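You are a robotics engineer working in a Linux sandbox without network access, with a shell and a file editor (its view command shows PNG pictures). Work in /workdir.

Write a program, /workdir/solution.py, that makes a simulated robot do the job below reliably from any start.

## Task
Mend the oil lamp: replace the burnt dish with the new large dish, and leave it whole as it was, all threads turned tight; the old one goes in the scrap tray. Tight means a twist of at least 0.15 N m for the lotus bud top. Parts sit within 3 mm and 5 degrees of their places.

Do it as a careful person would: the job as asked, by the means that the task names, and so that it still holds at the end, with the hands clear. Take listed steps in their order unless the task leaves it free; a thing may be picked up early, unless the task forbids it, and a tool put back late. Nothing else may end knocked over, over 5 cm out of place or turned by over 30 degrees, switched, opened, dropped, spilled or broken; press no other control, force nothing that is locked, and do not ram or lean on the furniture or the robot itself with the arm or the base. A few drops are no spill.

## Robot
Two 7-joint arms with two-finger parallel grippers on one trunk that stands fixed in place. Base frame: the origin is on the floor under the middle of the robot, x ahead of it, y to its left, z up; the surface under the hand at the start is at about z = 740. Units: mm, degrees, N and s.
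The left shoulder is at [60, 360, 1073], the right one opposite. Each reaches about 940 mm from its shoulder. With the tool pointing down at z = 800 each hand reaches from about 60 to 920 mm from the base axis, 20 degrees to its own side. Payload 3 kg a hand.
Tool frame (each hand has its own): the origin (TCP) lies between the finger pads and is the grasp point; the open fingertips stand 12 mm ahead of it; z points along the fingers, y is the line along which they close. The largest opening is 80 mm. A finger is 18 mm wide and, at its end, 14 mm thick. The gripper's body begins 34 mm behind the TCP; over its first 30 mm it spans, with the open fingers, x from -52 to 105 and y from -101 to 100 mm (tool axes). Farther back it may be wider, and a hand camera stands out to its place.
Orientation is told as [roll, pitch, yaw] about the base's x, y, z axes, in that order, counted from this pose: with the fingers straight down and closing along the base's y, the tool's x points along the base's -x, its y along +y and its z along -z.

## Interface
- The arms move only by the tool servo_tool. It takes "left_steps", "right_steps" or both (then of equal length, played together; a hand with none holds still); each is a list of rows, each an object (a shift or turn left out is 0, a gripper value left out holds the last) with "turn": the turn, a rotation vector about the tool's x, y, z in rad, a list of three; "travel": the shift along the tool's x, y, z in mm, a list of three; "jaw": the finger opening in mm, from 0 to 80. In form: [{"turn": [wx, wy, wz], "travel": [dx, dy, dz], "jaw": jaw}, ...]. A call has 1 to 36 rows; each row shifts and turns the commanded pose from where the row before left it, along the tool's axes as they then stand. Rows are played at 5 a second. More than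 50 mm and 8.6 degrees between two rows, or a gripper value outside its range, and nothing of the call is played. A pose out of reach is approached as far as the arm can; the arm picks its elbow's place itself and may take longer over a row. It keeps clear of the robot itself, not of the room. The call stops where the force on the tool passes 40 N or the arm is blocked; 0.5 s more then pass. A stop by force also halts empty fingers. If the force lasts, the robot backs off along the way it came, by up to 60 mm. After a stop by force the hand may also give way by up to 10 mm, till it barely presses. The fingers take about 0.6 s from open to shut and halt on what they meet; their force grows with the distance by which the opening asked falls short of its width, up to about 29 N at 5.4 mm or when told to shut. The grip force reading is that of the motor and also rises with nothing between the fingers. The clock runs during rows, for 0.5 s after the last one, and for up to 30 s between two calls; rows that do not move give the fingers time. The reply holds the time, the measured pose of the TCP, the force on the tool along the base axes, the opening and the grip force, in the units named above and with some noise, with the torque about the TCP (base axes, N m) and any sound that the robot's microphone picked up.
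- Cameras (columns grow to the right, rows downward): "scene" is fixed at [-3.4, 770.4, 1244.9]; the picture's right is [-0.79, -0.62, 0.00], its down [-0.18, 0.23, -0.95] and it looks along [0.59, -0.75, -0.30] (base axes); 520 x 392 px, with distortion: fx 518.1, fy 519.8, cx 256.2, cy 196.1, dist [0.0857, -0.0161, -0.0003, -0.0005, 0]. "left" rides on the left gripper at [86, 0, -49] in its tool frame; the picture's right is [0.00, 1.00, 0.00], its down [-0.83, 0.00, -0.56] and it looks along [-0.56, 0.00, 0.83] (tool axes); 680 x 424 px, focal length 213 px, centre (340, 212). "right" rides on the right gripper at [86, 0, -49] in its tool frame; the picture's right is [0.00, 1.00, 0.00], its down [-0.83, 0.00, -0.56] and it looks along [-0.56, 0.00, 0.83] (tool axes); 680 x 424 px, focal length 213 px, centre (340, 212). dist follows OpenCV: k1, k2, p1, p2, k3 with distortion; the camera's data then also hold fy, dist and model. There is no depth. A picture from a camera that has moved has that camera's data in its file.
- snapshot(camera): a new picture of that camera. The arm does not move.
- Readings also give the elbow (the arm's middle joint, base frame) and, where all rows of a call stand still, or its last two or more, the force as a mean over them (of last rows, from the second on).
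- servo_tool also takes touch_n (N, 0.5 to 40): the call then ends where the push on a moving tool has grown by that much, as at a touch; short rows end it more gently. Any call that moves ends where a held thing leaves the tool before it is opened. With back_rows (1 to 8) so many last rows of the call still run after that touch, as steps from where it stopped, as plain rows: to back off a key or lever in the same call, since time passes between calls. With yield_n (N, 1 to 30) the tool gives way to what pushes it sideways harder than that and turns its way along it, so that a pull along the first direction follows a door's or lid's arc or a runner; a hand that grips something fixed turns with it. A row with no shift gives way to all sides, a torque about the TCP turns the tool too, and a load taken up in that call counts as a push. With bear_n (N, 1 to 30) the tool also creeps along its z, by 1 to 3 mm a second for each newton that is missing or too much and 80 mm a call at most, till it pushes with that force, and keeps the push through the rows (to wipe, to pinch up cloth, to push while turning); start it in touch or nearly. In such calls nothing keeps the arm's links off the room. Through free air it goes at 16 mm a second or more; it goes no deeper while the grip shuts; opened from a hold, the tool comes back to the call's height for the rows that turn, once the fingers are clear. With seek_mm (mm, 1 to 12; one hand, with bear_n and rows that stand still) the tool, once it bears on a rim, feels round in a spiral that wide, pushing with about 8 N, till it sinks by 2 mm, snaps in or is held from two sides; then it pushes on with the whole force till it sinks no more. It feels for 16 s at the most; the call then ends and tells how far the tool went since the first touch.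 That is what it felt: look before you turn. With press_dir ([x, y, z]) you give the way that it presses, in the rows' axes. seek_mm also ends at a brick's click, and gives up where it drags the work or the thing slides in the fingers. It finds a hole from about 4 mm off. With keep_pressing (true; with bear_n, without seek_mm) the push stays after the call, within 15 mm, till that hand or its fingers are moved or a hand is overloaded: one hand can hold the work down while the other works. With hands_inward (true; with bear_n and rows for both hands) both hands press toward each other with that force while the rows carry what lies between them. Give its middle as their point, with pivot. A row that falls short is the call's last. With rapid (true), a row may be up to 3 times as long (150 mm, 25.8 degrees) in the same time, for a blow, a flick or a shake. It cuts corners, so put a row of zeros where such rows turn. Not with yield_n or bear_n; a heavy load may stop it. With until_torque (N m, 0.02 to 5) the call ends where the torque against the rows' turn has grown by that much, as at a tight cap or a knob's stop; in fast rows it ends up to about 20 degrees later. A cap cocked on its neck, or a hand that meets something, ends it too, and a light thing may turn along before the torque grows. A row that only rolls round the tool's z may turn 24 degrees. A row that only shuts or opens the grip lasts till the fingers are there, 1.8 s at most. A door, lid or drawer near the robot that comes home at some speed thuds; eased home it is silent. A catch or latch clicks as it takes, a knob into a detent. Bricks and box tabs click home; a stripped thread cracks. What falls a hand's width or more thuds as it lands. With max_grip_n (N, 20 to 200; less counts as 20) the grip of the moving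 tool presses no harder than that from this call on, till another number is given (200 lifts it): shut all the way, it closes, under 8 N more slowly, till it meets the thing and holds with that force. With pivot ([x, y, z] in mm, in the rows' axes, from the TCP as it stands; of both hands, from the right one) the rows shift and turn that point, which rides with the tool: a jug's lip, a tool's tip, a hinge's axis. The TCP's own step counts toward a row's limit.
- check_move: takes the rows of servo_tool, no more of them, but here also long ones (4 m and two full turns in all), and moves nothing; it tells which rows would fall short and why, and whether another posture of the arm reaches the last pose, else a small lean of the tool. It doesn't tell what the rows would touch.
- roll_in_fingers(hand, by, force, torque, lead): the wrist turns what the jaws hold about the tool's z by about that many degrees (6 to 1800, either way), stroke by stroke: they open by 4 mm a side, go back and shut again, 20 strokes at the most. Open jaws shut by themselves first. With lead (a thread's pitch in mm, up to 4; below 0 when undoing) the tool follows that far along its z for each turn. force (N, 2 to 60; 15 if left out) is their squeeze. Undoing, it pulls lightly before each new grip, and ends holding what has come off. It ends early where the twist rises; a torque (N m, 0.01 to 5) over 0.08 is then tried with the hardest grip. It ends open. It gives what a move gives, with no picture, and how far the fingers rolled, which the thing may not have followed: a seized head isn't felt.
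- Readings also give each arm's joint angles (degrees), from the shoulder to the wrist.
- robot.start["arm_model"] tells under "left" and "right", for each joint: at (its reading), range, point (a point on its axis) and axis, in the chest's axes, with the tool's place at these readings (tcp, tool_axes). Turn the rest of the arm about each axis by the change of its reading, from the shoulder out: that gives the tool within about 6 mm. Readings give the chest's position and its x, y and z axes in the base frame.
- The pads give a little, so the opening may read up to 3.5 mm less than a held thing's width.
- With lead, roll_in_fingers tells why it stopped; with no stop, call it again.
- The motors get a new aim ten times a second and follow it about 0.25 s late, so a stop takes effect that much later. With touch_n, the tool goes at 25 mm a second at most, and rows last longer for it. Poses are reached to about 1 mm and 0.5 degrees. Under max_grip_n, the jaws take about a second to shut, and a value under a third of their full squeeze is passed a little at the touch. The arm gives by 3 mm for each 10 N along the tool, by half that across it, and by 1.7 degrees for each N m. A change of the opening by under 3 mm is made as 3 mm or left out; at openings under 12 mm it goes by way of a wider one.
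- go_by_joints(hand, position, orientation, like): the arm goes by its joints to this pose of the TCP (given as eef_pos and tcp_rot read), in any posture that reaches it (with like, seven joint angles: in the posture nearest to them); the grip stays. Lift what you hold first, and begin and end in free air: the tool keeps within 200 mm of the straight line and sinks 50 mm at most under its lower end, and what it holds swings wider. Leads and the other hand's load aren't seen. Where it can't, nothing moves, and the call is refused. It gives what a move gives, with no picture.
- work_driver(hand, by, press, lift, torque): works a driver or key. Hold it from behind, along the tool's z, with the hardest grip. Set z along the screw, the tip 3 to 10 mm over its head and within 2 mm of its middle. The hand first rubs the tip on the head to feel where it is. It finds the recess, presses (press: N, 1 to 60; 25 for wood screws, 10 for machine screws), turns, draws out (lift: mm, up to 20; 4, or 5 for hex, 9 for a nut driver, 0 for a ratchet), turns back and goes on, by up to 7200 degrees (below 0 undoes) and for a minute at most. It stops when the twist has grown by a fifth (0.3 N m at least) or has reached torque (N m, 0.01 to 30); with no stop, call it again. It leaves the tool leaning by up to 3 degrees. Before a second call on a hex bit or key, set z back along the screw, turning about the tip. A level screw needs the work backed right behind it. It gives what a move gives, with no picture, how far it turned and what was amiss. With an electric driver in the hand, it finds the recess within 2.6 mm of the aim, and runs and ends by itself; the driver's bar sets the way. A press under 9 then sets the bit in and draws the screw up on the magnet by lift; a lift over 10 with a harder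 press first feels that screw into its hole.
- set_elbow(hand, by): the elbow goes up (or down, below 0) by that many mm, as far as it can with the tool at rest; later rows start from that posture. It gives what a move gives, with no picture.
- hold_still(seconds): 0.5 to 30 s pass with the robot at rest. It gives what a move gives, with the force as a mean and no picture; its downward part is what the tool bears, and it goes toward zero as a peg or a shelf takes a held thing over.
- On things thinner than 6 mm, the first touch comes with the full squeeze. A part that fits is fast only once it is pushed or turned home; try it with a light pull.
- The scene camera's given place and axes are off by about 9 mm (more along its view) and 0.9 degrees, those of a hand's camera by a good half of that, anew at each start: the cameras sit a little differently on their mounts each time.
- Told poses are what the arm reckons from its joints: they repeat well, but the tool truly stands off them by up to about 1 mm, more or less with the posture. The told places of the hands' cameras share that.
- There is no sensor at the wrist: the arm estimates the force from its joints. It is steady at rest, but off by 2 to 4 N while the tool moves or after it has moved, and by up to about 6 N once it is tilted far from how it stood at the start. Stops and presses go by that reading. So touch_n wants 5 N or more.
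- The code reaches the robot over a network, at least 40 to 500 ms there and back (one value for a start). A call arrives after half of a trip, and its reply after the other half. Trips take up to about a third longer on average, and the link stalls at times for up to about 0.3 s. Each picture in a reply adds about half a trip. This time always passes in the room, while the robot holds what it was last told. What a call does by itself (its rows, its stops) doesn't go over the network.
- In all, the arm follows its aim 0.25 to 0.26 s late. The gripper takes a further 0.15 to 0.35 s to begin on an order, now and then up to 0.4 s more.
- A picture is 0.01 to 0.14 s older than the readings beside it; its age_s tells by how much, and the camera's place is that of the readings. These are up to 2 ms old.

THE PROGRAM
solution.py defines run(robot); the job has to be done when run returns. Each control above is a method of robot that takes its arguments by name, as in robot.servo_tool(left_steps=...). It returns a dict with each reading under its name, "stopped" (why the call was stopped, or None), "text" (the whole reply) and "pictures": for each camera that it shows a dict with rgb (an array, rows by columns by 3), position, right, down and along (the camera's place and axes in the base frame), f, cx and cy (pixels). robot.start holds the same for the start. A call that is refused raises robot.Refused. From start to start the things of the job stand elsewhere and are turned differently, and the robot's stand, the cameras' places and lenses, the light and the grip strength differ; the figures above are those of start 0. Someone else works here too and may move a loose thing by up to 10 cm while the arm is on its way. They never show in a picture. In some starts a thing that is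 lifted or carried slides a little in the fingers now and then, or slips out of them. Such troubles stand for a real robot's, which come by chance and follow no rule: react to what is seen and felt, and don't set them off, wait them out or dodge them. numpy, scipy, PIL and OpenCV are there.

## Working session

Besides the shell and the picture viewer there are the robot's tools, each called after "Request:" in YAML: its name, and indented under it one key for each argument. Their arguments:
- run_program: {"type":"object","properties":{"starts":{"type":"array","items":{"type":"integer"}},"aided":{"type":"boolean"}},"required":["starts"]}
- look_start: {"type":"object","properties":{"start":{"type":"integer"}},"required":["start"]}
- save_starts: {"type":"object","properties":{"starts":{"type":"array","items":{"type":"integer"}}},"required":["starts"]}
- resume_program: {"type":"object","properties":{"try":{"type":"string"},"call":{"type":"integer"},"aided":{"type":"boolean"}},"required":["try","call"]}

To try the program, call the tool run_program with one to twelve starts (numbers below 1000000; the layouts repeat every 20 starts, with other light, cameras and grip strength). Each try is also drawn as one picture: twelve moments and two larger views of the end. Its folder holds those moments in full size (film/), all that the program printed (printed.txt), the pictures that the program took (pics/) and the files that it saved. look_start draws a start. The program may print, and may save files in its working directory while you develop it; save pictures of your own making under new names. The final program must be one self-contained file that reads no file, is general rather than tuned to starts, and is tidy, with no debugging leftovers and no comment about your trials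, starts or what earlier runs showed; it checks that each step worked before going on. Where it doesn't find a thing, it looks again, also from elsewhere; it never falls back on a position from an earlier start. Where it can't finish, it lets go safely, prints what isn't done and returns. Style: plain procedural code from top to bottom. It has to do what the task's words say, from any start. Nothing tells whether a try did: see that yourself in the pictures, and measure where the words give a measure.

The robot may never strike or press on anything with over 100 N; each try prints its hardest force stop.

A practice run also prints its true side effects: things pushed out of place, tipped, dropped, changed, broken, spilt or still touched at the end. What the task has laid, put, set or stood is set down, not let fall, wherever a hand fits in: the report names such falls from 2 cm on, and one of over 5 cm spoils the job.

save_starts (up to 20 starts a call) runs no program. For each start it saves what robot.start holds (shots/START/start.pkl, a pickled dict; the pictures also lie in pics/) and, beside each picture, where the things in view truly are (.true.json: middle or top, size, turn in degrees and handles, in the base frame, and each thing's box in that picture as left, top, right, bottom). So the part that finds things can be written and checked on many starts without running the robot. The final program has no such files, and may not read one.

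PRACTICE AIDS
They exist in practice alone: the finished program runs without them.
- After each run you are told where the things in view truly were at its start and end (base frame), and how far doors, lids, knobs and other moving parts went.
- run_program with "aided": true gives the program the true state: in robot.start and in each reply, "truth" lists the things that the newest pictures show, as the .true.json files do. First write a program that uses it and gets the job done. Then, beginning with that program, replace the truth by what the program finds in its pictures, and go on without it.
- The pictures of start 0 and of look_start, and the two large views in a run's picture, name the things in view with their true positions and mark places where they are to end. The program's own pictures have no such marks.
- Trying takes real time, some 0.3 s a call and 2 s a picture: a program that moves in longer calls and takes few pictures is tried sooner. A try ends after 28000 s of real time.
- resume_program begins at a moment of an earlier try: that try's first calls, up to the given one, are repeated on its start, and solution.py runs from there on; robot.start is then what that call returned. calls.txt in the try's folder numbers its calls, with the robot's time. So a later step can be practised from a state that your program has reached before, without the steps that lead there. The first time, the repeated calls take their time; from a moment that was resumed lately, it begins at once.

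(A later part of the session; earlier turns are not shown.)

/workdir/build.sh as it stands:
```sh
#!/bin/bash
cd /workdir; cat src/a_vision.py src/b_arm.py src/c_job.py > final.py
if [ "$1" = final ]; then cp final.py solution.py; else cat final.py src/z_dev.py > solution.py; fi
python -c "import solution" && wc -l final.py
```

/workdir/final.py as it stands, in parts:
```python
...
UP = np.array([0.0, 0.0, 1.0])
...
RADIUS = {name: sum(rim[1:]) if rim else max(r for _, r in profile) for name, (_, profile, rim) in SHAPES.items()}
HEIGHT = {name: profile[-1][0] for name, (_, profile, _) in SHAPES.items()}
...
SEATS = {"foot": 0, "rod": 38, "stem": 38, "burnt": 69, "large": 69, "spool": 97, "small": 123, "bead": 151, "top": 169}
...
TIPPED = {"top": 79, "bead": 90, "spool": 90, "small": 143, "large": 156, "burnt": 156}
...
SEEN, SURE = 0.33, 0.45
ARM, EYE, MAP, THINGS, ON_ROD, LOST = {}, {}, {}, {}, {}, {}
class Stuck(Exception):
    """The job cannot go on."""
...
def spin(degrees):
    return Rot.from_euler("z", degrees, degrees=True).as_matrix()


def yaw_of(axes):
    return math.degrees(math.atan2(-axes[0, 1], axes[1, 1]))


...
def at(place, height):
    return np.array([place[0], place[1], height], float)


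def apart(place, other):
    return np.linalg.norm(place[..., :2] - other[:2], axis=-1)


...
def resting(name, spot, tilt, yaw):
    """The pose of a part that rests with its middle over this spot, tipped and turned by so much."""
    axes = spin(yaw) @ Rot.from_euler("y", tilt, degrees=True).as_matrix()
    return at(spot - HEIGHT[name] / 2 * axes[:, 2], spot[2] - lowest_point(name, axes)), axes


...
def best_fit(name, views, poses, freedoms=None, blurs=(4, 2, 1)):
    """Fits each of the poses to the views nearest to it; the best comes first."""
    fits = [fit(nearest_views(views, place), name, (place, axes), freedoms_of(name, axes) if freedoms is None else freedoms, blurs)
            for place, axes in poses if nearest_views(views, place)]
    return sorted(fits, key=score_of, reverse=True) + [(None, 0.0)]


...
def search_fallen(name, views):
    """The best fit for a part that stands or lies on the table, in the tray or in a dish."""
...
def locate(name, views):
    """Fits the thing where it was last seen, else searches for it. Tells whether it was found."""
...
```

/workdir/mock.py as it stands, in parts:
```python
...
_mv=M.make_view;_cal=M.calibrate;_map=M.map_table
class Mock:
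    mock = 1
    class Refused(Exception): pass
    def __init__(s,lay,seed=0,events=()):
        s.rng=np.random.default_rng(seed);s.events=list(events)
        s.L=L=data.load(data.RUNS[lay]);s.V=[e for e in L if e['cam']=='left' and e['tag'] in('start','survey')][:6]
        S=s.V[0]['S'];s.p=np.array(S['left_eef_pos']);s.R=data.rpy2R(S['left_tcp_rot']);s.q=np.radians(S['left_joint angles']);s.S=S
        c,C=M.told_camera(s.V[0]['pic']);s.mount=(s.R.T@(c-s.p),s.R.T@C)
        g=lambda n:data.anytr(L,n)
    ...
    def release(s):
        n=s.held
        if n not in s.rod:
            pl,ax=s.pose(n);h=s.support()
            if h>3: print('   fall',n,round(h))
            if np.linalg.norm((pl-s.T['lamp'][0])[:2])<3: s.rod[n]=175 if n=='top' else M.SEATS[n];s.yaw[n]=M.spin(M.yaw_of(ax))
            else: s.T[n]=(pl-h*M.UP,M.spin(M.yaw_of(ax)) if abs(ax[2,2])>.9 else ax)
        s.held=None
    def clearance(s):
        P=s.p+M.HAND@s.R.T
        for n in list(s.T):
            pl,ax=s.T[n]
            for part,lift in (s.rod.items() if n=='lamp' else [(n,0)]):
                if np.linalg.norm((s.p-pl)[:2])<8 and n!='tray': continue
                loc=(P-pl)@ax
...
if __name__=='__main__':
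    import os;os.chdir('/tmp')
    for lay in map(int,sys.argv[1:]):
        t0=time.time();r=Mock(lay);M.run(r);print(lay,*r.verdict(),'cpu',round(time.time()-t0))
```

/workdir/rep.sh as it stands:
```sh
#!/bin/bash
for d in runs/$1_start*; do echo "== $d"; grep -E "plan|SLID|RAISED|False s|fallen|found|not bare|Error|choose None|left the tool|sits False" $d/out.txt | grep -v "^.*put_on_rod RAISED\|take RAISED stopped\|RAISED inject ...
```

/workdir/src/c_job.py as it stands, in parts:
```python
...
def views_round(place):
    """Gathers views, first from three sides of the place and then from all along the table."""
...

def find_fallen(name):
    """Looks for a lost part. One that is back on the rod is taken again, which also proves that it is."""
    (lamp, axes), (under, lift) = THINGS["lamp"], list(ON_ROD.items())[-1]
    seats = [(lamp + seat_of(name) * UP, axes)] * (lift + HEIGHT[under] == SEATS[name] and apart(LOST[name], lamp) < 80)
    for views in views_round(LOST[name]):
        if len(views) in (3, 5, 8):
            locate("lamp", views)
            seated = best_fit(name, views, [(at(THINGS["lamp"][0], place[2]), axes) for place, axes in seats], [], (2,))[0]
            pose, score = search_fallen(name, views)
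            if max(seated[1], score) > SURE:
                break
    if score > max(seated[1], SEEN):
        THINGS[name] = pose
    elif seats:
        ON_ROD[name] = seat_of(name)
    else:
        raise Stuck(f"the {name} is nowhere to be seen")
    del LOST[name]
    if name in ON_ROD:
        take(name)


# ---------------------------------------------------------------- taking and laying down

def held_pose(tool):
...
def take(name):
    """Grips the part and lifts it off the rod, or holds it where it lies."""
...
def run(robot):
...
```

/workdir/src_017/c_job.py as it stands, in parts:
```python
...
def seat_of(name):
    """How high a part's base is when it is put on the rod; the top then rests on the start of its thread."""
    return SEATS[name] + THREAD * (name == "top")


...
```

Request:
run_program:
  starts: [104,108,110,111,113,114]
  aided: true

```text
start 104: the program ran to its end; ended at 177 s after 114 calls; force stops 0; side effects: ol foot is still touched; picture: runs/018_start104/film.png
truly, at the start (base frame, mm): oil lamp foot middle [445.0, 161.0, 830.0], turned 123.0 degrees; large dish middle [596.0, -37.0, 754.0], turned 111.0 degrees; lamp spool middle [445.0, 161.0, 850.0], turned 123.0 degrees; small dish middle [449.0, 164.0, 877.0], turned 123.0 degrees; red enamel bead middle [445.0, 161.0, 900.0], turned 123.0 degrees; lotus bud top middle [445.0, 161.0, 929.0], turned 123.0 degrees; burnt dish middle [450.0, 165.0, 823.0], turned 123.0 degrees; scrap top [371.0, -100.0, 744.0], turned -90.0 degrees; scrap tray middle [371.0, -100.0, 755.0], turned -90.0 degrees
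truly, at the end (base frame, mm): oil lamp foot middle [445.0, 161.0, 830.0], turned 124.0 degrees; lamp stem middle [445.0, 161.0, 793.0], turned 124.0 degrees; large dish middle [596.0, -37.0, 754.0], turned 111.0 degrees; lamp spool middle [446.0, 161.0, 850.0], turned 124.0 degrees; small dish middle [425.0, 343.0, 754.0], turned 129.0 degrees; red enamel bead middle [601.0, 281.0, 749.0], turned 150.0 degrees; lotus bud top middle [540.0, 341.0, 760.0], turned -29.0 degrees; burnt dish middle [450.0, 164.0, 823.0], turned 124.0 degrees; scrap top [371.0, -100.0, 744.0], turned -90.0 degrees; scrap tray middle [371.0, -100.0, 755.0], turned -90.0 degrees; oil lamp leaflet middle [800.0, 92.0, 873.0], turned -95.0 degrees
truly, parts that move: red gift box right inner wall turns from 90 (shut) to 0 (open) degrees: 0 at the start, 0 to 0 on the way, 0 at the end; red gift box right wall top turns from 90 (shut) to 0 (open) degrees: 0 at the start, 0 to 0 on the way, 0 at the end; red gift box right back ear turns from 90 (shut) to 0 (open) degrees: 0 at the start, 0 to 0 on the way, 0 at the end; red gift box right lid wing turns from 90 (shut) to 0 (open) degrees: 0 at the start, 0 to 0 on the way, 0 at the end; red gift box right outer wall turns from 90 (shut) to 0 (open) degrees: -0 at the start, -0 to -0 on the way, -0 at the end; red gift box right front ear turns from 90 (shut) to 0 (open) degrees: -0 at the start, -0 to -0 on the way, -0 at the end; red gift box lid turns from 90 (shut) to 0 (open) degrees: -0 at the start, -0 to -0 on the way, -0 at the end; red gift box back wall turns from 90 (shut) to 0 (open) degrees: -0 at the start, -0 to -0 on the way, -0 at the end
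Mishap: injected slip
^^^^^^^^^^
  File "solution.py", line 1146, in run
    mend()
    ~~~~^^
  File "solution.py", line 1102, in mend
    find_fallen(name)
    ~~~~~~~~~~~^^^^^^
  File "solution.py", line 1208, in g
    try: r = f(*a, **k)
             ~^^^^^^^^^
  File "solution.py", line 708, in find_fallen
    seats = [(lamp + seat_of(name) * UP, axes)] * (lift + HEIGHT[under] == SEATS[name] and apart(LOST[name], lamp) < 80)
            ~~~~~~~~~~~~~~~~~~~~~~~~~~~~~~~~~~~~^~~~~~~~~~~~~~~~~~~~~~~~~~~~~~~~~~~~~~~~~~~~~~~~~~~~~~~~~~~~~~~~~~~~~~~~
TypeError: can't multiply sequence by non-int of type 'numpy.bool'

start 108: the program ran to its end; ended at 138 s after 80 calls; force stops 0; side effects: ol foot is still touched; picture: runs/018_start108/film.png
truly, at the start (base frame, mm): oil lamp foot middle [447.0, 199.0, 830.0], turned 106.0 degrees; large dish middle [614.0, -61.0, 754.0], turned 103.0 degrees; lamp spool middle [447.0, 199.0, 850.0], turned 106.0 degrees; small dish middle [451.0, 200.0, 877.0], turned 106.0 degrees; red enamel bead middle [447.0, 199.0, 900.0], turned 106.0 degrees; lotus bud top middle [447.0, 199.0, 929.0], turned 106.0 degrees; burnt dish middle [453.0, 201.0, 823.0], turned 106.0 degrees; scrap top [421.0, -50.0, 744.0], turned -90.0 degrees; red gift box right inner wall middle [454.0, 508.0, 741.0], turned to 0.0 degrees (shut 90.0, open 0.0); red gift box right wall top middle [454.0, 540.0, 741.0], turned to 0.0 degrees (shut 90.0, open 0.0); red gift box right outer wall middle [454.0, 572.0, 741.0], turned to -0.0 degrees (shut 90.0, open 0.0); red gift box right front ear middle [372.0, 581.0, 741.0], turned to -0.0 degrees (shut 90.0, open 0.0); red gift box right back ear middle [535.0, 581.0, 741.0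], turned to 0.0 degrees (shut 90.0, open 0.0)
truly, at the end (base frame, mm): oil lamp foot middle [447.0, 199.0, 830.0], turned 106.0 degrees; lamp stem middle [447.0, 199.0, 793.0], turned 106.0 degrees; large dish middle [614.0, -61.0, 754.0], turned 103.0 degrees; lamp spool middle [447.0, 199.0, 850.0], turned 106.0 degrees; small dish middle [451.0, 200.0, 877.0], turned 106.0 degrees; red enamel bead middle [447.0, 200.0, 900.0], turned 106.0 degrees; lotus bud top middle [620.0, 220.0, 760.0], turned -65.0 degrees; burnt dish middle [453.0, 201.0, 823.0], turned 106.0 degrees; scrap top [421.0, -50.0, 744.0], turned -90.0 degrees; scrap tray middle [421.0, -50.0, 755.0], turned -90.0 degrees; red gift box right inner wall middle [454.0, 508.0, 741.0], turned to 0.0 degrees (shut 90.0, open 0.0); red gift box right wall top middle [454.0, 540.0, 741.0], turned to 0.0 degrees (shut 90.0, open 0.0); oil lamp leaflet middle [838.0, 97.0, 873.0], turned -97.0 degrees; red gift box right outer wall middle [454.0, 572.0, 741.0], turned to -0.0 degrees (shut 90.0, open 0.0); red gift box right front ear middle [372.0, 581.0, 741.0], turned to -0.0 degrees (shut 90.0, open 0.0); red gift box right back ear middle [535.0, 581.0, 741.0], turned to 0.0 degrees (shut 90.0, open 0.0)
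truly, parts that move: red gift box right inner wall turns from 90 (shut) to 0 (open) degrees: 0 at the start, 0 to 0 on the way, 0 at the end; red gift box right wall top turns from 90 (shut) to 0 (open) degrees: 0 at the start, 0 to 0 on the way, 0 at the end; red gift box right outer wall turns from 90 (shut) to 0 (open) degrees: -0 at the start, -0 to -0 on the way, -0 at the end; red gift box right front ear turns from 90 (shut) to 0 (open) degrees: -0 at the start, -0 to -0 on the way, -0 at the end; red gift box right back ear turns from 90 (shut) to 0 (open) degrees: 0 at the start, 0 to 0 on the way, 0 at the end; red gift box right lid wing turns from 90 (shut) to 0 (open) degrees: 0 at the start, 0 to 0 on the way, 0 at the end
Mishap: injected slip
^^^^^^^^^^
  File "solution.py", line 1146, in run
    mend()
    ~~~~^^
  File "solution.py", line 1102, in mend
    find_fallen(name)
    ~~~~~~~~~~~^^^^^^
  File "solution.py", line 1208, in g
    try: r = f(*a, **k)
             ~^^^^^^^^^
  File "solution.py", line 708, in find_fallen
    seats = [(lamp + seat_of(name) * UP, axes)] * (lift + HEIGHT[under] == SEATS[name] and apart(LOST[name], lamp) < 80)
            ~~~~~~~~~~~~~~~~~~~~~~~~~~~~~~~~~~~~^~~~~~~~~~~~~~~~~~~~~~~~~~~~~~~~~~~~~~~~~~~~~~~~~~~~~~~~~~~~~~~~~~~~~~~~
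TypeError: can't multiply sequence by non-int of type 'numpy.bool'

start 110: the program ran to its end; ended at 127 s after 66 calls; force stops 0; side effects: none; picture: runs/018_start110/film.png
truly, at the start (base frame, mm): oil lamp foot middle [653.0, 255.0, 830.0], turned 96.0 degrees; lamp stem middle [653.0, 255.0, 793.0], turned 96.0 degrees; large dish middle [689.0, 18.0, 754.0], turned 94.0 degrees; lamp spool middle [653.0, 255.0, 850.0], turned 96.0 degrees; small dish middle [657.0, 255.0, 877.0], turned 96.0 degrees; red enamel bead middle [653.0, 255.0, 900.0], turned 96.0 degrees; lotus bud top middle [653.0, 255.0, 929.0], turned 96.0 degrees; burnt dish middle [659.0, 255.0, 823.0], turned 96.0 degrees; scrap top [476.0, -23.0, 744.0], turned -55.0 degrees; scrap tray middle [476.0, -23.0, 755.0], turned -55.0 degrees; red gift box right inner wall middle [504.0, 508.0, 741.0], turned to 0.0 degrees (shut 90.0, open 0.0)
truly, at the end (base frame, mm): oil lamp foot middle [653.0, 254.0, 830.0], turned 96.0 degrees; lamp stem middle [653.0, 254.0, 793.0], turned 96.0 degrees; large dish middle [689.0, 18.0, 754.0], turned 94.0 degrees; lamp spool middle [653.0, 254.0, 850.0], turned 96.0 degrees; small dish middle [657.0, 255.0, 877.0], turned 96.0 degrees; red enamel bead middle [654.0, 254.0, 900.0], turned 95.0 degrees; lotus bud top middle [632.0, 239.0, 895.0], turned -67.0 degrees; burnt dish middle [659.0, 255.0, 823.0], turned 96.0 degrees; scrap top [476.0, -23.0, 744.0], turned -55.0 degrees; oil lamp leaflet middle [899.0, 172.0, 873.0], turned -84.0 degrees; red gift box right inner wall middle [504.0, 508.0, 741.0], turned to 0.0 degrees (shut 90.0, open 0.0); scrap tray middle [476.0, -23.0, 755.0], turned -55.0 degrees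; red gift box right wall top middle [504.0, 540.0, 741.0], turned to 0.0 degrees (shut 90.0, open 0.0); red gift box right back ear middle [585.0, 581.0, 741.0], turned to 0.0 degrees (shut 90.0, open 0.0); red gift box right outer wall middle [504.0, 572.0, 741.0], turned to -0.0 degrees (shut 90.0, open 0.0); red gift box right lid wing middle [669.0, 592.0, 741.0], turned to 0.0 degrees (shut 90.0, open 0.0)
truly, parts that move: red gift box right inner wall turns from 90 (shut) to 0 (open) degrees: 0 at the start, 0 to 0 on the way, 0 at the end; red gift box right wall top turns from 90 (shut) to 0 (open) degrees: 0 at the start, 0 to 0 on the way, 0 at the end; red gift box right back ear turns from 90 (shut) to 0 (open) degrees: 0 at the start, 0 to 0 on the way, 0 at the end; red gift box right lid wing turns from 90 (shut) to 0 (open) degrees: 0 at the start, 0 to 0 on the way, 0 at the end; red gift box right outer wall turns from 90 (shut) to 0 (open) degrees: -0 at the start, -0 to -0 on the way, -0 at the end
Mishap: injected slip
^^^^^^^^^^
  File "solution.py", line 1146, in run
    mend()
    ~~~~^^
  File "solution.py", line 1102, in mend
    find_fallen(name)
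    ~~~~~~~~~~~^^^^^^
  File "solution.py", line 1208, in g
    try: r = f(*a, **k)
             ~^^^^^^^^^
  File "solution.py", line 708, in find_fallen
    seats = [(lamp + seat_of(name) * UP, axes)] * (lift + HEIGHT[under] == SEATS[name] and apart(LOST[name], lamp) < 80)
            ~~~~~~~~~~~~~~~~~~~~~~~~~~~~~~~~~~~~^~~~~~~~~~~~~~~~~~~~~~~~~~~~~~~~~~~~~~~~~~~~~~~~~~~~~~~~~~~~~~~~~~~~~~~~
TypeError: can't multiply sequence by non-int of type 'numpy.bool'

start 111: the program ran to its end; ended at 190 s after 100 calls; force stops 0; side effects: none; picture: runs/018_start111/film.png
truly, at the start (base frame, mm): oil lamp foot middle [486.0, 89.0, 830.0], turned 159.0 degrees; lamp stem middle [486.0, 89.0, 793.0], turned 159.0 degrees; large dish middle [665.0, -75.0, 754.0], turned 102.0 degrees; lamp spool middle [486.0, 89.0, 850.0], turned 159.0 degrees; small dish middle [487.0, 93.0, 877.0], turned 159.0 degrees; red enamel bead middle [486.0, 89.0, 900.0], turned 159.0 degrees; lotus bud top middle [486.0, 89.0, 929.0], turned 159.0 degrees; burnt dish middle [488.0, 95.0, 823.0], turned 159.0 degrees; scrap top [503.0, -168.0, 744.0], turned 98.0 degrees; scrap tray middle [503.0, -168.0, 755.0], turned 98.0 degrees
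truly, at the end (base frame, mm): oil lamp foot middle [486.0, 89.0, 830.0], turned 159.0 degrees; lamp stem middle [486.0, 89.0, 793.0], turned 159.0 degrees; large dish middle [665.0, -75.0, 754.0], turned 102.0 degrees; lamp spool middle [485.0, 89.0, 850.0], turned 159.0 degrees; small dish middle [487.0, 93.0, 877.0], turned 157.0 degrees; red enamel bead middle [639.0, 159.0, 749.0], turned -170.0 degrees; lotus bud top middle [460.0, 280.0, 760.0], turned 9.0 degrees; burnt dish middle [488.0, 95.0, 823.0], turned 159.0 degrees; scrap top [503.0, -168.0, 744.0], turned 98.0 degrees; scrap tray middle [503.0, -168.0, 755.0], turned 98.0 degrees; red gift box right inner wall middle [503.0, 409.0, 741.0], turned to 0.0 degrees (shut 90.0, open 0.0); oil lamp leaflet middle [906.0, 9.0, 873.0], turned -84.0 degrees
truly, parts that move: red gift box right inner wall turns from 90 (shut) to 0 (open) degrees: 0 at the start, 0 to 0 on the way, 0 at the end; red gift box right wall top turns from 90 (shut) to 0 (open) degrees: 0 at the start, 0 to 0 on the way, 0 at the end; red gift box right outer wall turns from 90 (shut) to 0 (open) degrees: -0 at the start, -0 to -0 on the way, -0 at the end; red gift box right back ear turns from 90 (shut) to 0 (open) degrees: 0 at the start, 0 to 0 on the way, 0 at the end; red gift box right front ear turns from 90 (shut) to 0 (open) degrees: -0 at the start, -0 to -0 on the way, -0 at the end; red gift box right lid wing turns from 90 (shut) to 0 (open) degrees: 0 at the start, 0 to 0 on the way, 0 at the end; red gift box front wall turns from 90 (shut) to 0 (open) degrees: 0 at the start, 0 to 0 on the way, 0 at the end; red gift box back wall turns from 90 (shut) to 0 (open) degrees: -0 at the start, -0 to -0 on the way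, -0 at the end
Mishap: injected slip
^^^^^^^^^^
  File "solution.py", line 1146, in run
    mend()
    ~~~~^^
  File "solution.py", line 1102, in mend
    find_fallen(name)
    ~~~~~~~~~~~^^^^^^
  File "solution.py", line 1208, in g
    try: r = f(*a, **k)
             ~^^^^^^^^^
  File "solution.py", line 708, in find_fallen
    seats = [(lamp + seat_of(name) * UP, axes)] * (lift + HEIGHT[under] == SEATS[name] and apart(LOST[name], lamp) < 80)
            ~~~~~~~~~~~~~~~~~~~~~~~~~~~~~~~~~~~~^~~~~~~~~~~~~~~~~~~~~~~~~~~~~~~~~~~~~~~~~~~~~~~~~~~~~~~~~~~~~~~~~~~~~~~~
TypeError: can't multiply sequence by non-int of type 'numpy.bool'

start 113: the program ran to its end; ended at 157 s after 99 calls; force stops 0; side effects: none; picture: runs/018_start113/film.png
truly, at the start (base frame, mm): oil lamp foot middle [384.0, 219.0, 830.0], turned 116.0 degrees; lamp stem middle [384.0, 219.0, 793.0], turned 116.0 degrees; large dish middle [553.0, 15.0, 754.0], turned 102.0 degrees; lamp spool middle [384.0, 219.0, 850.0], turned 116.0 degrees; small dish middle [387.0, 221.0, 877.0], turned 116.0 degrees; red enamel bead middle [384.0, 219.0, 900.0], turned 116.0 degrees; lotus bud top middle [384.0, 219.0, 929.0], turned 116.0 degrees; burnt dish middle [389.0, 222.0, 823.0], turned 116.0 degrees; scrap top [371.0, 0.0, 744.0], turned -90.0 degrees; scrap tray middle [371.0, 0.0, 755.0], turned -90.0 degrees; red gift box right inner wall middle [403.0, 559.0, 741.0], turned to 0.0 degrees (shut 90.0, open 0.0); red gift box right wall top middle [403.0, 590.0, 741.0], turned to 0.0 degrees (shut 90.0, open 0.0); red gift box right outer wall middle [403.0, 623.0, 741.0], turned to -0.0 degrees (shut 90.0, open 0.0); red gift box right back ear middle [485.0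, 632.0, 741.0], turned to 0.0 degrees (shut 90.0, open 0.0)
truly, at the end (base frame, mm): oil lamp foot middle [384.0, 219.0, 830.0], turned 116.0 degrees; lamp stem middle [384.0, 219.0, 793.0], turned 116.0 degrees; large dish middle [553.0, 15.0, 754.0], turned 102.0 degrees; lamp spool middle [384.0, 219.0, 850.0], turned 116.0 degrees; small dish middle [419.0, 388.0, 754.0], turned 147.0 degrees; red enamel bead middle [520.0, 320.0, 749.0], turned 149.0 degrees; lotus bud top middle [560.0, 220.0, 760.0], turned -56.0 degrees; burnt dish middle [389.0, 221.0, 823.0], turned 116.0 degrees; scrap top [371.0, 0.0, 744.0], turned -90.0 degrees; red gift box right inner wall middle [403.0, 559.0, 741.0], turned to 0.0 degrees (shut 90.0, open 0.0); red gift box right wall top middle [403.0, 590.0, 741.0], turned to 0.0 degrees (shut 90.0, open 0.0); red gift box right outer wall middle [403.0, 623.0, 741.0], turned to -0.0 degrees (shut 90.0, open 0.0); red gift box right back ear middle [485.0, 632.0, 741.0], turned to 0.0 degrees (shut 90.0, open 0.0); red gift box right front ear middle [322.0, 632.0, 741.0], turned to -0.0 degrees (shut 90.0, open 0.0); red gift box right lid wing middle [568.0, 642.0, 741.0], turned to 0.0 degrees (shut 90.0, open 0.0); red gift box middle [403.0, 750.0, 741.0], turned -90.0 degrees
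truly, parts that move: red gift box right inner wall turns from 90 (shut) to 0 (open) degrees: 0 at the start, 0 to 0 on the way, 0 at the end; red gift box right wall top turns from 90 (shut) to 0 (open) degrees: 0 at the start, 0 to 0 on the way, 0 at the end; red gift box right outer wall turns from 90 (shut) to 0 (open) degrees: -0 at the start, -0 to -0 on the way, -0 at the end; red gift box right back ear turns from 90 (shut) to 0 (open) degrees: 0 at the start, 0 to 0 on the way, 0 at the end; red gift box right lid wing turns from 90 (shut) to 0 (open) degrees: 0 at the start, 0 to 0 on the way, 0 at the end; red gift box right front ear turns from 90 (shut) to 0 (open) degrees: -0 at the start, -0 to -0 on the way, -0 at the end
Mishap: injected slip
^^^^^^^^^^
  File "solution.py", line 1146, in run
    mend()
    ~~~~^^
  File "solution.py", line 1102, in mend
    find_fallen(name)
    ~~~~~~~~~~~^^^^^^
  File "solution.py", line 1208, in g
    try: r = f(*a, **k)
             ~^^^^^^^^^
  File "solution.py", line 708, in find_fallen
    seats = [(lamp + seat_of(name) * UP, axes)] * (lift + HEIGHT[under] == SEATS[name] and apart(LOST[name], lamp) < 80)
            ~~~~~~~~~~~~~~~~~~~~~~~~~~~~~~~~~~~~^~~~~~~~~~~~~~~~~~~~~~~~~~~~~~~~~~~~~~~~~~~~~~~~~~~~~~~~~~~~~~~~~~~~~~~~
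TypeError: can't multiply sequence by non-int of type 'numpy.bool'

start 114: the program ran to its end; ended at 201 s after 114 calls; force stops 0; side effects: ol foot is still touched; picture: runs/018_start114/film.png
truly, at the start (base frame, mm): oil lamp foot middle [536.0, 123.0, 830.0], turned 89.0 degrees; lamp stem middle [536.0, 123.0, 793.0], turned 89.0 degrees; large dish middle [630.0, -58.0, 754.0], turned 109.0 degrees; lamp spool middle [536.0, 123.0, 850.0], turned 89.0 degrees; small dish middle [540.0, 123.0, 877.0], turned 89.0 degrees; red enamel bead middle [536.0, 123.0, 900.0], turned 89.0 degrees; lotus bud top middle [536.0, 123.0, 929.0], turned 89.0 degrees; burnt dish middle [542.0, 123.0, 823.0], turned 89.0 degrees; scrap top [421.0, -50.0, 744.0], turned -90.0 degrees; red gift box right inner wall middle [453.0, 509.0, 741.0], turned to 0.0 degrees (shut 90.0, open 0.0); oil lamp leaflet middle [847.0, 93.0, 873.0], turned -89.0 degrees; red gift box right wall top middle [453.0, 540.0, 741.0], turned to 0.0 degrees (shut 90.0, open 0.0); scrap tray middle [421.0, -50.0, 755.0], turned -90.0 degrees
truly, at the end (base frame, mm): oil lamp foot middle [537.0, 124.0, 830.0], turned 90.0 degrees; lamp stem middle [536.0, 124.0, 793.0], turned 90.0 degrees; large dish middle [630.0, -58.0, 754.0], turned 109.0 degrees; lamp spool middle [536.0, 125.0, 850.0], turned 90.0 degrees; small dish middle [385.0, 240.0, 754.0], turned 70.0 degrees; red enamel bead middle [641.0, 300.0, 749.0], turned 110.0 degrees; lotus bud top middle [481.0, 299.0, 760.0], turned -64.0 degrees; burnt dish middle [542.0, 124.0, 823.0], turned 90.0 degrees; scrap top [421.0, -50.0, 744.0], turned -90.0 degrees; scrap tray middle [421.0, -50.0,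 755.0], turned -90.0 degrees; oil lamp leaflet middle [847.0, 93.0, 873.0], turned -89.0 degrees; red gift box right inner wall middle [453.0, 509.0, 741.0], turned to 0.0 degrees (shut 90.0, open 0.0)
truly, parts that move: red gift box right inner wall turns from 90 (shut) to 0 (open) degrees: 0 at the start, 0 to 0 on the way, 0 at the end; red gift box right wall top turns from 90 (shut) to 0 (open) degrees: 0 at the start, 0 to 0 on the way, 0 at the end; red gift box right outer wall turns from 90 (shut) to 0 (open) degrees: -0 at the start, -0 to -0 on the way, -0 at the end; red gift box right back ear turns from 90 (shut) to 0 (open) degrees: 0 at the start, 0 to 0 on the way, 0 at the end; red gift box right front ear turns from 90 (shut) to 0 (open) degrees: -0 at the start, -0 to -0 on the way, -0 at the end; red gift box right lid wing turns from 90 (shut) to 0 (open) degrees: 0 at the start, 0 to 0 on the way, 0 at the end
Mishap: injected slip
^^^^^^^^^^
  File "solution.py", line 1146, in run
    mend()
    ~~~~^^
  File "solution.py", line 1102, in mend
    find_fallen(name)
    ~~~~~~~~~~~^^^^^^
  File "solution.py", line 1208, in g
    try: r = f(*a, **k)
             ~^^^^^^^^^
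  File "solution.py", line 708, in find_fallen
    seats = [(lamp + seat_of(name) * UP, axes)] * (lift + HEIGHT[under] == SEATS[name] and apart(LOST[name], lamp) < 80)
            ~~~~~~~~~~~~~~~~~~~~~~~~~~~~~~~~~~~~^~~~~~~~~~~~~~~~~~~~~~~~~~~~~~~~~~~~~~~~~~~~~~~~~~~~~~~~~~~~~~~~~~~~~~~~
TypeError: can't multiply sequence by non-int of type 'numpy.bool'
```

```bash
cd /workdir; ./rep.sh 018
```

```text
== runs/018_start104
   0.0 plan {('small', 'table'): 173, ('spool', 'rod'): 55, ('burnt', 'table'): 64, ('large', 'table'): 29}
    find_fallen(name)
  File "solution.py", line 708, in find_fallen
TypeError: can't multiply sequence by non-int of type 'numpy.bool'
== runs/018_start108
   0.0 plan {('bead', 'rod'): 28, ('bead', 'table'): 46, ('small', 'rod'): 76, ('large', 'rod'): 47}
    find_fallen(name)
  File "solution.py", line 708, in find_fallen
TypeError: can't multiply sequence by non-int of type 'numpy.bool'
== runs/018_start110
   0.0 plan {('top', 'rod'): 60}
    find_fallen(name)
  File "solution.py", line 708, in find_fallen
TypeError: can't multiply sequence by non-int of type 'numpy.bool'
== runs/018_start111
   0.0 plan {('small', 'rod'): 70}
    find_fallen(name)
  File "solution.py", line 708, in find_fallen
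TypeError: can't multiply sequence by non-int of type 'numpy.bool'
== runs/018_start113
   0.0 plan {('small', 'rod'): 248, ('large', 'rod'): 44}
    find_fallen(name)
  File "solution.py", line 708, in find_fallen
TypeError: can't multiply sequence by non-int of type 'numpy.bool'
== runs/018_start114
   0.0 plan {('top', 'table'): 59, ('spool', 'rod'): 55, ('spool', 'table'): 57}
    find_fallen(name)
  File "solution.py", line 708, in find_fallen
TypeError: can't multiply sequence by non-int of type 'numpy.bool'
```

```bash
cd /workdir && python - <<'E'
s=open('src/c_job.py').read()
def rep(a,b):
    global s
    assert s.count(a)==1,(s.count(a),a)
    s=s.replace(a,b)
a=s.index('def find_fallen');b=s.index('# ---------------------------------------------------------------- taking and laying')
s=s[:a]+'''def find_fallen(name):
    """Looks for a lost part. One that seems back on the rod is taken again, which proves that it is."""
    under, lift = list(ON_ROD.items())[-1]
    may_sit = lift + HEIGHT[under] == SEATS[name] and apart(LOST[name], THINGS["lamp"][0]) < 80
    for views in views_round(LOST[name]):
        if len(views) in (3, 5, 8):
            locate("lamp", views)
            place, axes = THINGS["lamp"]
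            seated = best_fit(name, views, [(place + seat_of(name) * UP, axes)] if may_sit else [], [], (2,))[0][1]
            pose, score = search_fallen(name, views)
            if max(seated, score) > SURE:
                break
    if score > max(seated, SEEN):
        THINGS[name] = pose
    elif may_sit:
        ON_ROD[name] = seat_of(name)
    else:
        raise Stuck(f"the {name} is nowhere to be seen")
    del LOST[name]
    if name in ON_ROD:
        take(name)


'''+s[b:]
open('src/c_job.py','w').write(s)
s=open('mock.py').read()
rep('''            if h>3: print('   fall',n,round(h))
''','''            if h>3: print('   fall',n,round(h))
            if h>20 and not (apart(pl,s.T['lamp'][0])<3 and (pl[2]<920 or s.rng.random()<.3)):
                spot=M.at(pl+s.rng.normal(size=3)*15,740);tip=0 if n in('small','large','burnt') or s.rng.random()<.4 else M.TIPPED[n]
                if apart(pl,s.T['lamp'][0])<75:
                    dishes=[d for d in('small','burnt','large') if d in s.rod];u=M.spin(s.rng.uniform(0,360))[:,0]
                    if dishes and n in('top','bead','spool') and s.rng.random()<.7:
                        d=s.rng.choice(dishes);spot=s.T['lamp'][0]+(s.rod[d]+9)*M.UP+u*(25 if d=='small' else s.rng.uniform(25,38))
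                    else: spot=s.T['lamp'][0]+u*(M.RADIUS[n]+s.rng.uniform(60,120))
                s.T[n]=M.resting(n,spot,tip,s.rng.uniform(0,360));print('   ->',(spot-s.T['lamp'][0]).round(),tip);s.held=None;return
''')
rep("class Mock:","apart=M.apart\nclass Mock:")
rep("r=Mock(lay);","r=Mock(lay%20,lay);r.start['left_eef_pos'][0]+=lay//20*.01;")
rep("            else: s.T[n]=(pl-h*M.UP,M.spin(M.yaw_of(ax)) if abs(ax[2,2])>.9 else ax)","            else: s.T[n]=(M.at(pl,744 if np.abs(s.T['tray'][1].T@(pl-s.T['tray'][0]))[:2].max()<70 else 740),M.spin(M.yaw_of(ax))) if abs(ax[2,2])>.9 else (pl-h*M.UP,ax)")
rep("import os;os.chdir('/tmp')","import os;os.makedirs(f'/tmp/m{sys.argv[1]}',exist_ok=True);os.chdir(f'/tmp/m{sys.argv[1]}')")
rep("M.run(r);print(","M.run(r);os.system(f'cp out.txt /tmp/out{lay}.txt');print(")
open('mock.py','w').write(s)
E
./build.sh && (OMP_NUM_THREADS=1 python mock.py 0 1 2 3 > /tmp/a.txt 2>&1 & OMP_NUM_THREADS=1 python mock.py 4 5 6 7 > /tmp/b.txt 2>&1; wait); cat /tmp/a.txt /tmp/b.txt | grep -v "^The top is\|injected" | cut -c1-170
```

```text
1153 final.py
   fall spool 65
   -> [-13. 205.   0.] 90
Mishap: the spool does not stay where it is seen
Mishap: the spool does not stay where it is seen
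Mishap: the spool does not stay where it is seen
Mishap: the spool does not stay where it is seen
Mishap: the spool does not stay where it is seen
Mishap: the spool does not stay where it is seen
Mishap: the spool does not stay where it is seen
Mishap: the spool does not stay where it is seen
Mishap: the spool does not stay where it is seen
Mishap: the spool does not stay where it is seen
Stopped, as too much has gone wrong. Not done: the spool is not on the lamp, the small is not on the lamp, the bead is not on the lamp, the top is not on the lamp, the to
0 False [0.0] 973 372 (np.float64(-5.8), 'small', [533.0, 407.0, 756.0]) (0, 7, [544.0, 442.0, 817.0]) cpu 71
   fall bead 27
   fall spool 113
   fall top 37
   -> [171.  27.   0.] 0
1 True [0.0, 0.0] 513 210 (np.float64(-2.8), 'small', [540.0, 280.0, 749.0]) (8, 7, [520.0, 100.0, 1130.0]) cpu 40
   fall bead 36
   -> [12. 23. 78.] 0
   fall spool 27
   fall burnt 45
   fall top 42
   -> [-152.  -46.    0.] 79
Mishap: the hand finds no way to bring the top to the table
Mishap: the hand finds no way to bring the top to the table
Mishap: the hand finds no way to bring the top to the table
Mishap: the hand finds no way to bring the top to the table
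Mishap: the hand finds no way to bring the top to the table
Mishap: the hand finds no way to bring the top to the table
Mishap: the hand finds no way to bring the top to the table
Stopped, as too much has gone wrong. Not done: the top is not on the lamp, the top is not tight.
Letting go where the hand is: the hand finds no way to bring the top to the table
2 False [-0.0, -0.0] 434 173 (np.float64(-18.0), 'burnt', [510.0, 116.0, 834.0]) (8, 7, [520.0, 100.0, 1130.0]) cpu 53
   fall burnt 77
   fall top 65
   -> [-155.  -68.    0.] 79
Stopped, as the hand has no room to take the top. Not done: the top is not on the lamp, the top is not tight.
3 False [0.0, 0.0] 357 149 (np.float64(0.2), 'tray', [521.0, -0.0, 763.0]) (8, 7, [520.0, 100.0, 1130.0]) cpu 28
   fall spool 26
   -> [203. 138.   0.] 90
Mishap: the spool does not stay where it is seen
Mishap: the spool does not stay where it is seen
Mishap: the spool does not stay where it is seen
Mishap: the spool does not stay where it is seen
Mishap: the spool does not stay where it is seen
Mishap: the spool does not stay where it is seen
Mishap: the spool does not stay where it is seen
Mishap: the spool does not stay where it is seen
Mishap: the spool does not stay where it is seen
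Mishap: the spool does not stay where it is seen
Stopped, as too much has gone wrong. Not done: the spool is not on the lamp, the small is not on the lamp, the bead is not on the lamp, the top is not on the lamp, the to
4 False [-0.0] 792 274 (np.float64(-6.9), 'spool', [611.0, 50.0, 757.0]) (9, 7, [520.0, 100.0, 1130.0]) cpu 55
   fall bead 215
   -> [-36.  61.   0.] 0
   fall spool 29
Stopped, as the hand has no room to take the bead. Not done: the bead is not on the lamp, the top is not on the lamp, the top is not tight.
5 False [0.0, 0.0] 315 130 (np.float64(-3.0), 'small', [540.0, 360.0, 749.0]) (9, 7, [520.0, 100.0, 1130.0]) cpu 24
   fall bead 66
   -> [-108.  -30.    0.] 90
   fall small 32
Stopped, as the hand has no room to take the bead. Not done: the bead is not on the lamp, the top is not on the lamp, the top is not tight.
6 False [-0.1, -0.0] 316 130 (np.float64(-14.0), 'bead', [420.0, 260.0, 749.0]) (8, 7, [520.0, 100.0, 1130.0]) cpu 24
   fall small 43
   rammed top -2
7 True [-0.0, -0.0] 471 192 (np.float64(2.2), 'tray', [372.0, -102.0, 763.0]) (8, 7, [520.0, 100.0, 1130.0]) cpu 24
```

```bash
cd /workdir && grep -A12 "fallen spool" /tmp/out0.txt | cut -c1-140; grep -A14 "fallen top" /tmp/out2.txt | cut -c1-140; grep -A5 "fallen top" /tmp/out3.txt | cut -c1-140;  grep -A3 "fallen bead" /tmp/out6.txt | cut -c1-140; tail -3 /tmp/out6.txt | cut -c1-140
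```

```text
 268.0   fallen spool 3 s0.69 [516.5 405.  752. ] yaw 5.7 []
 268.0 found spool False call 170
 268.0   choose [533.4, 406.7, 756.0] b180 l35
 273.6   locate spool True s0.69 [516.5 405.  752. ] yaw 5.8
 277.5   feel False 756.0 [533.4, 406.7, 756.0] [0, 0, 0]
 277.5   locate spool True s0.70 [516.5 405.  752. ] yaw 5.7
 279.3 took spool call 177
 279.3   check left hand would fall short: row j7
 279.3   check left hand would fall short: row j7
 279.3   check left hand would fall short: row j7
 279.3   check left hand would fall short: row j7
 279.3   check left hand would fall short: row j7
 279.3   check left hand would fall short: row j7
 403.5   fallen top 3 s0.69 [346.9  66.3 749.8] yaw -94.9 []
 403.5 found top False call 259
 403.5   choose [345.3, 48.2, 755.6] b133 l50
 410.5   locate top True s0.69 [346.8  66.3 749.8] yaw -94.7
 414.4   feel False 755.6 [345.3, 48.2, 755.6] [0, 0, 0]
 414.4   locate top True s0.70 [346.8  66.3 749.8] yaw -94.7
 416.2 took top call 266
 416.2   check left hand would fall short: row j7
 416.2   check left hand would fall short: row j7
 416.2   check left hand would fall short: row j7
 416.2   check left hand would fall short: row j7
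 416.2   check left hand would fall short: row j7
 416.2   check left hand would fall short: row j7
 416.2   check left hand would fall short: row j7
 416.2   check left hand would fall short: row j7
 355.1   fallen top 3 s0.69 [513.6 209.9 749.8] yaw -22.7 []
 355.1 found top False call 228
 355.1   choose None
 355.1 take RAISED the hand has no room to take the top
 149.3   fallen bead 3 s0.69 [311.6  64.8 754.4] yaw 55.2 []
 149.3 found bead False call 87
 149.3   choose [425.0, 102.0, 892.0] b275 l40
 152.3   locate lamp True s0.70 [425. 102. 740.] yaw 34.0
 313.1 PUT small call 198
 313.1   choose None
 313.1 take RAISED the hand has no room to take the bead
```

```bash
cd /workdir && grep -A34 "fallen spool" /tmp/out0.txt | tail -22 | cut -c1-140
```

```text
 279.3   choose [544.5, 441.6, 756.8] b190 l-26
 285.0   hold  s0.69/0.70 fit [540. 440. 800.] yaw 20.0 | kept [540. 440. 800.] yaw 20.0 gap 23
 288.8   feel True 748.8 [544.5, 441.6, 762.6] [0, 0, 0]
 292.9   locate spool True s0.43 [551.8 444.3 740. ] yaw -0.0
 292.9 LAID spool table call 192
 292.9 PUT spool call 192
 292.9   choose [551.8, 444.3, 757.0] b275 l40
 299.5   locate spool True s0.37 [549.6 444.6 740. ] yaw -0.0
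 303.4   feel False 757.0 [549.5, 444.6, 757.0] [0, 0, 0]
 303.4   locate spool False s0.37 
 307.0   locate spool False s0.37 
 309.2   locate spool True s0.39 [547.  442.1 740. ] yaw -0.0
 309.2   choose [547.0, 442.1, 757.0] b275 l40
 313.0   locate spool True s0.37 [549.7 444.5 740. ] yaw -0.0
 316.9   feel False 757.0 [549.6, 444.6, 757.0] [0, 0, 0]
 316.9   locate spool False s0.37 
 320.5   locate spool False s0.37 
 322.7   locate spool True s0.38 [547.1 442.  740. ] yaw -0.0
 322.7   choose [547.1, 442.0, 757.0] b275 l40
 326.5   locate spool True s0.37 [549.6 444.6 740. ] yaw -0.0
 330.4   feel False 757.0 [549.6, 444.6, 757.0] [0, 0, 0]
 330.4   locate spool False s0.37 
```

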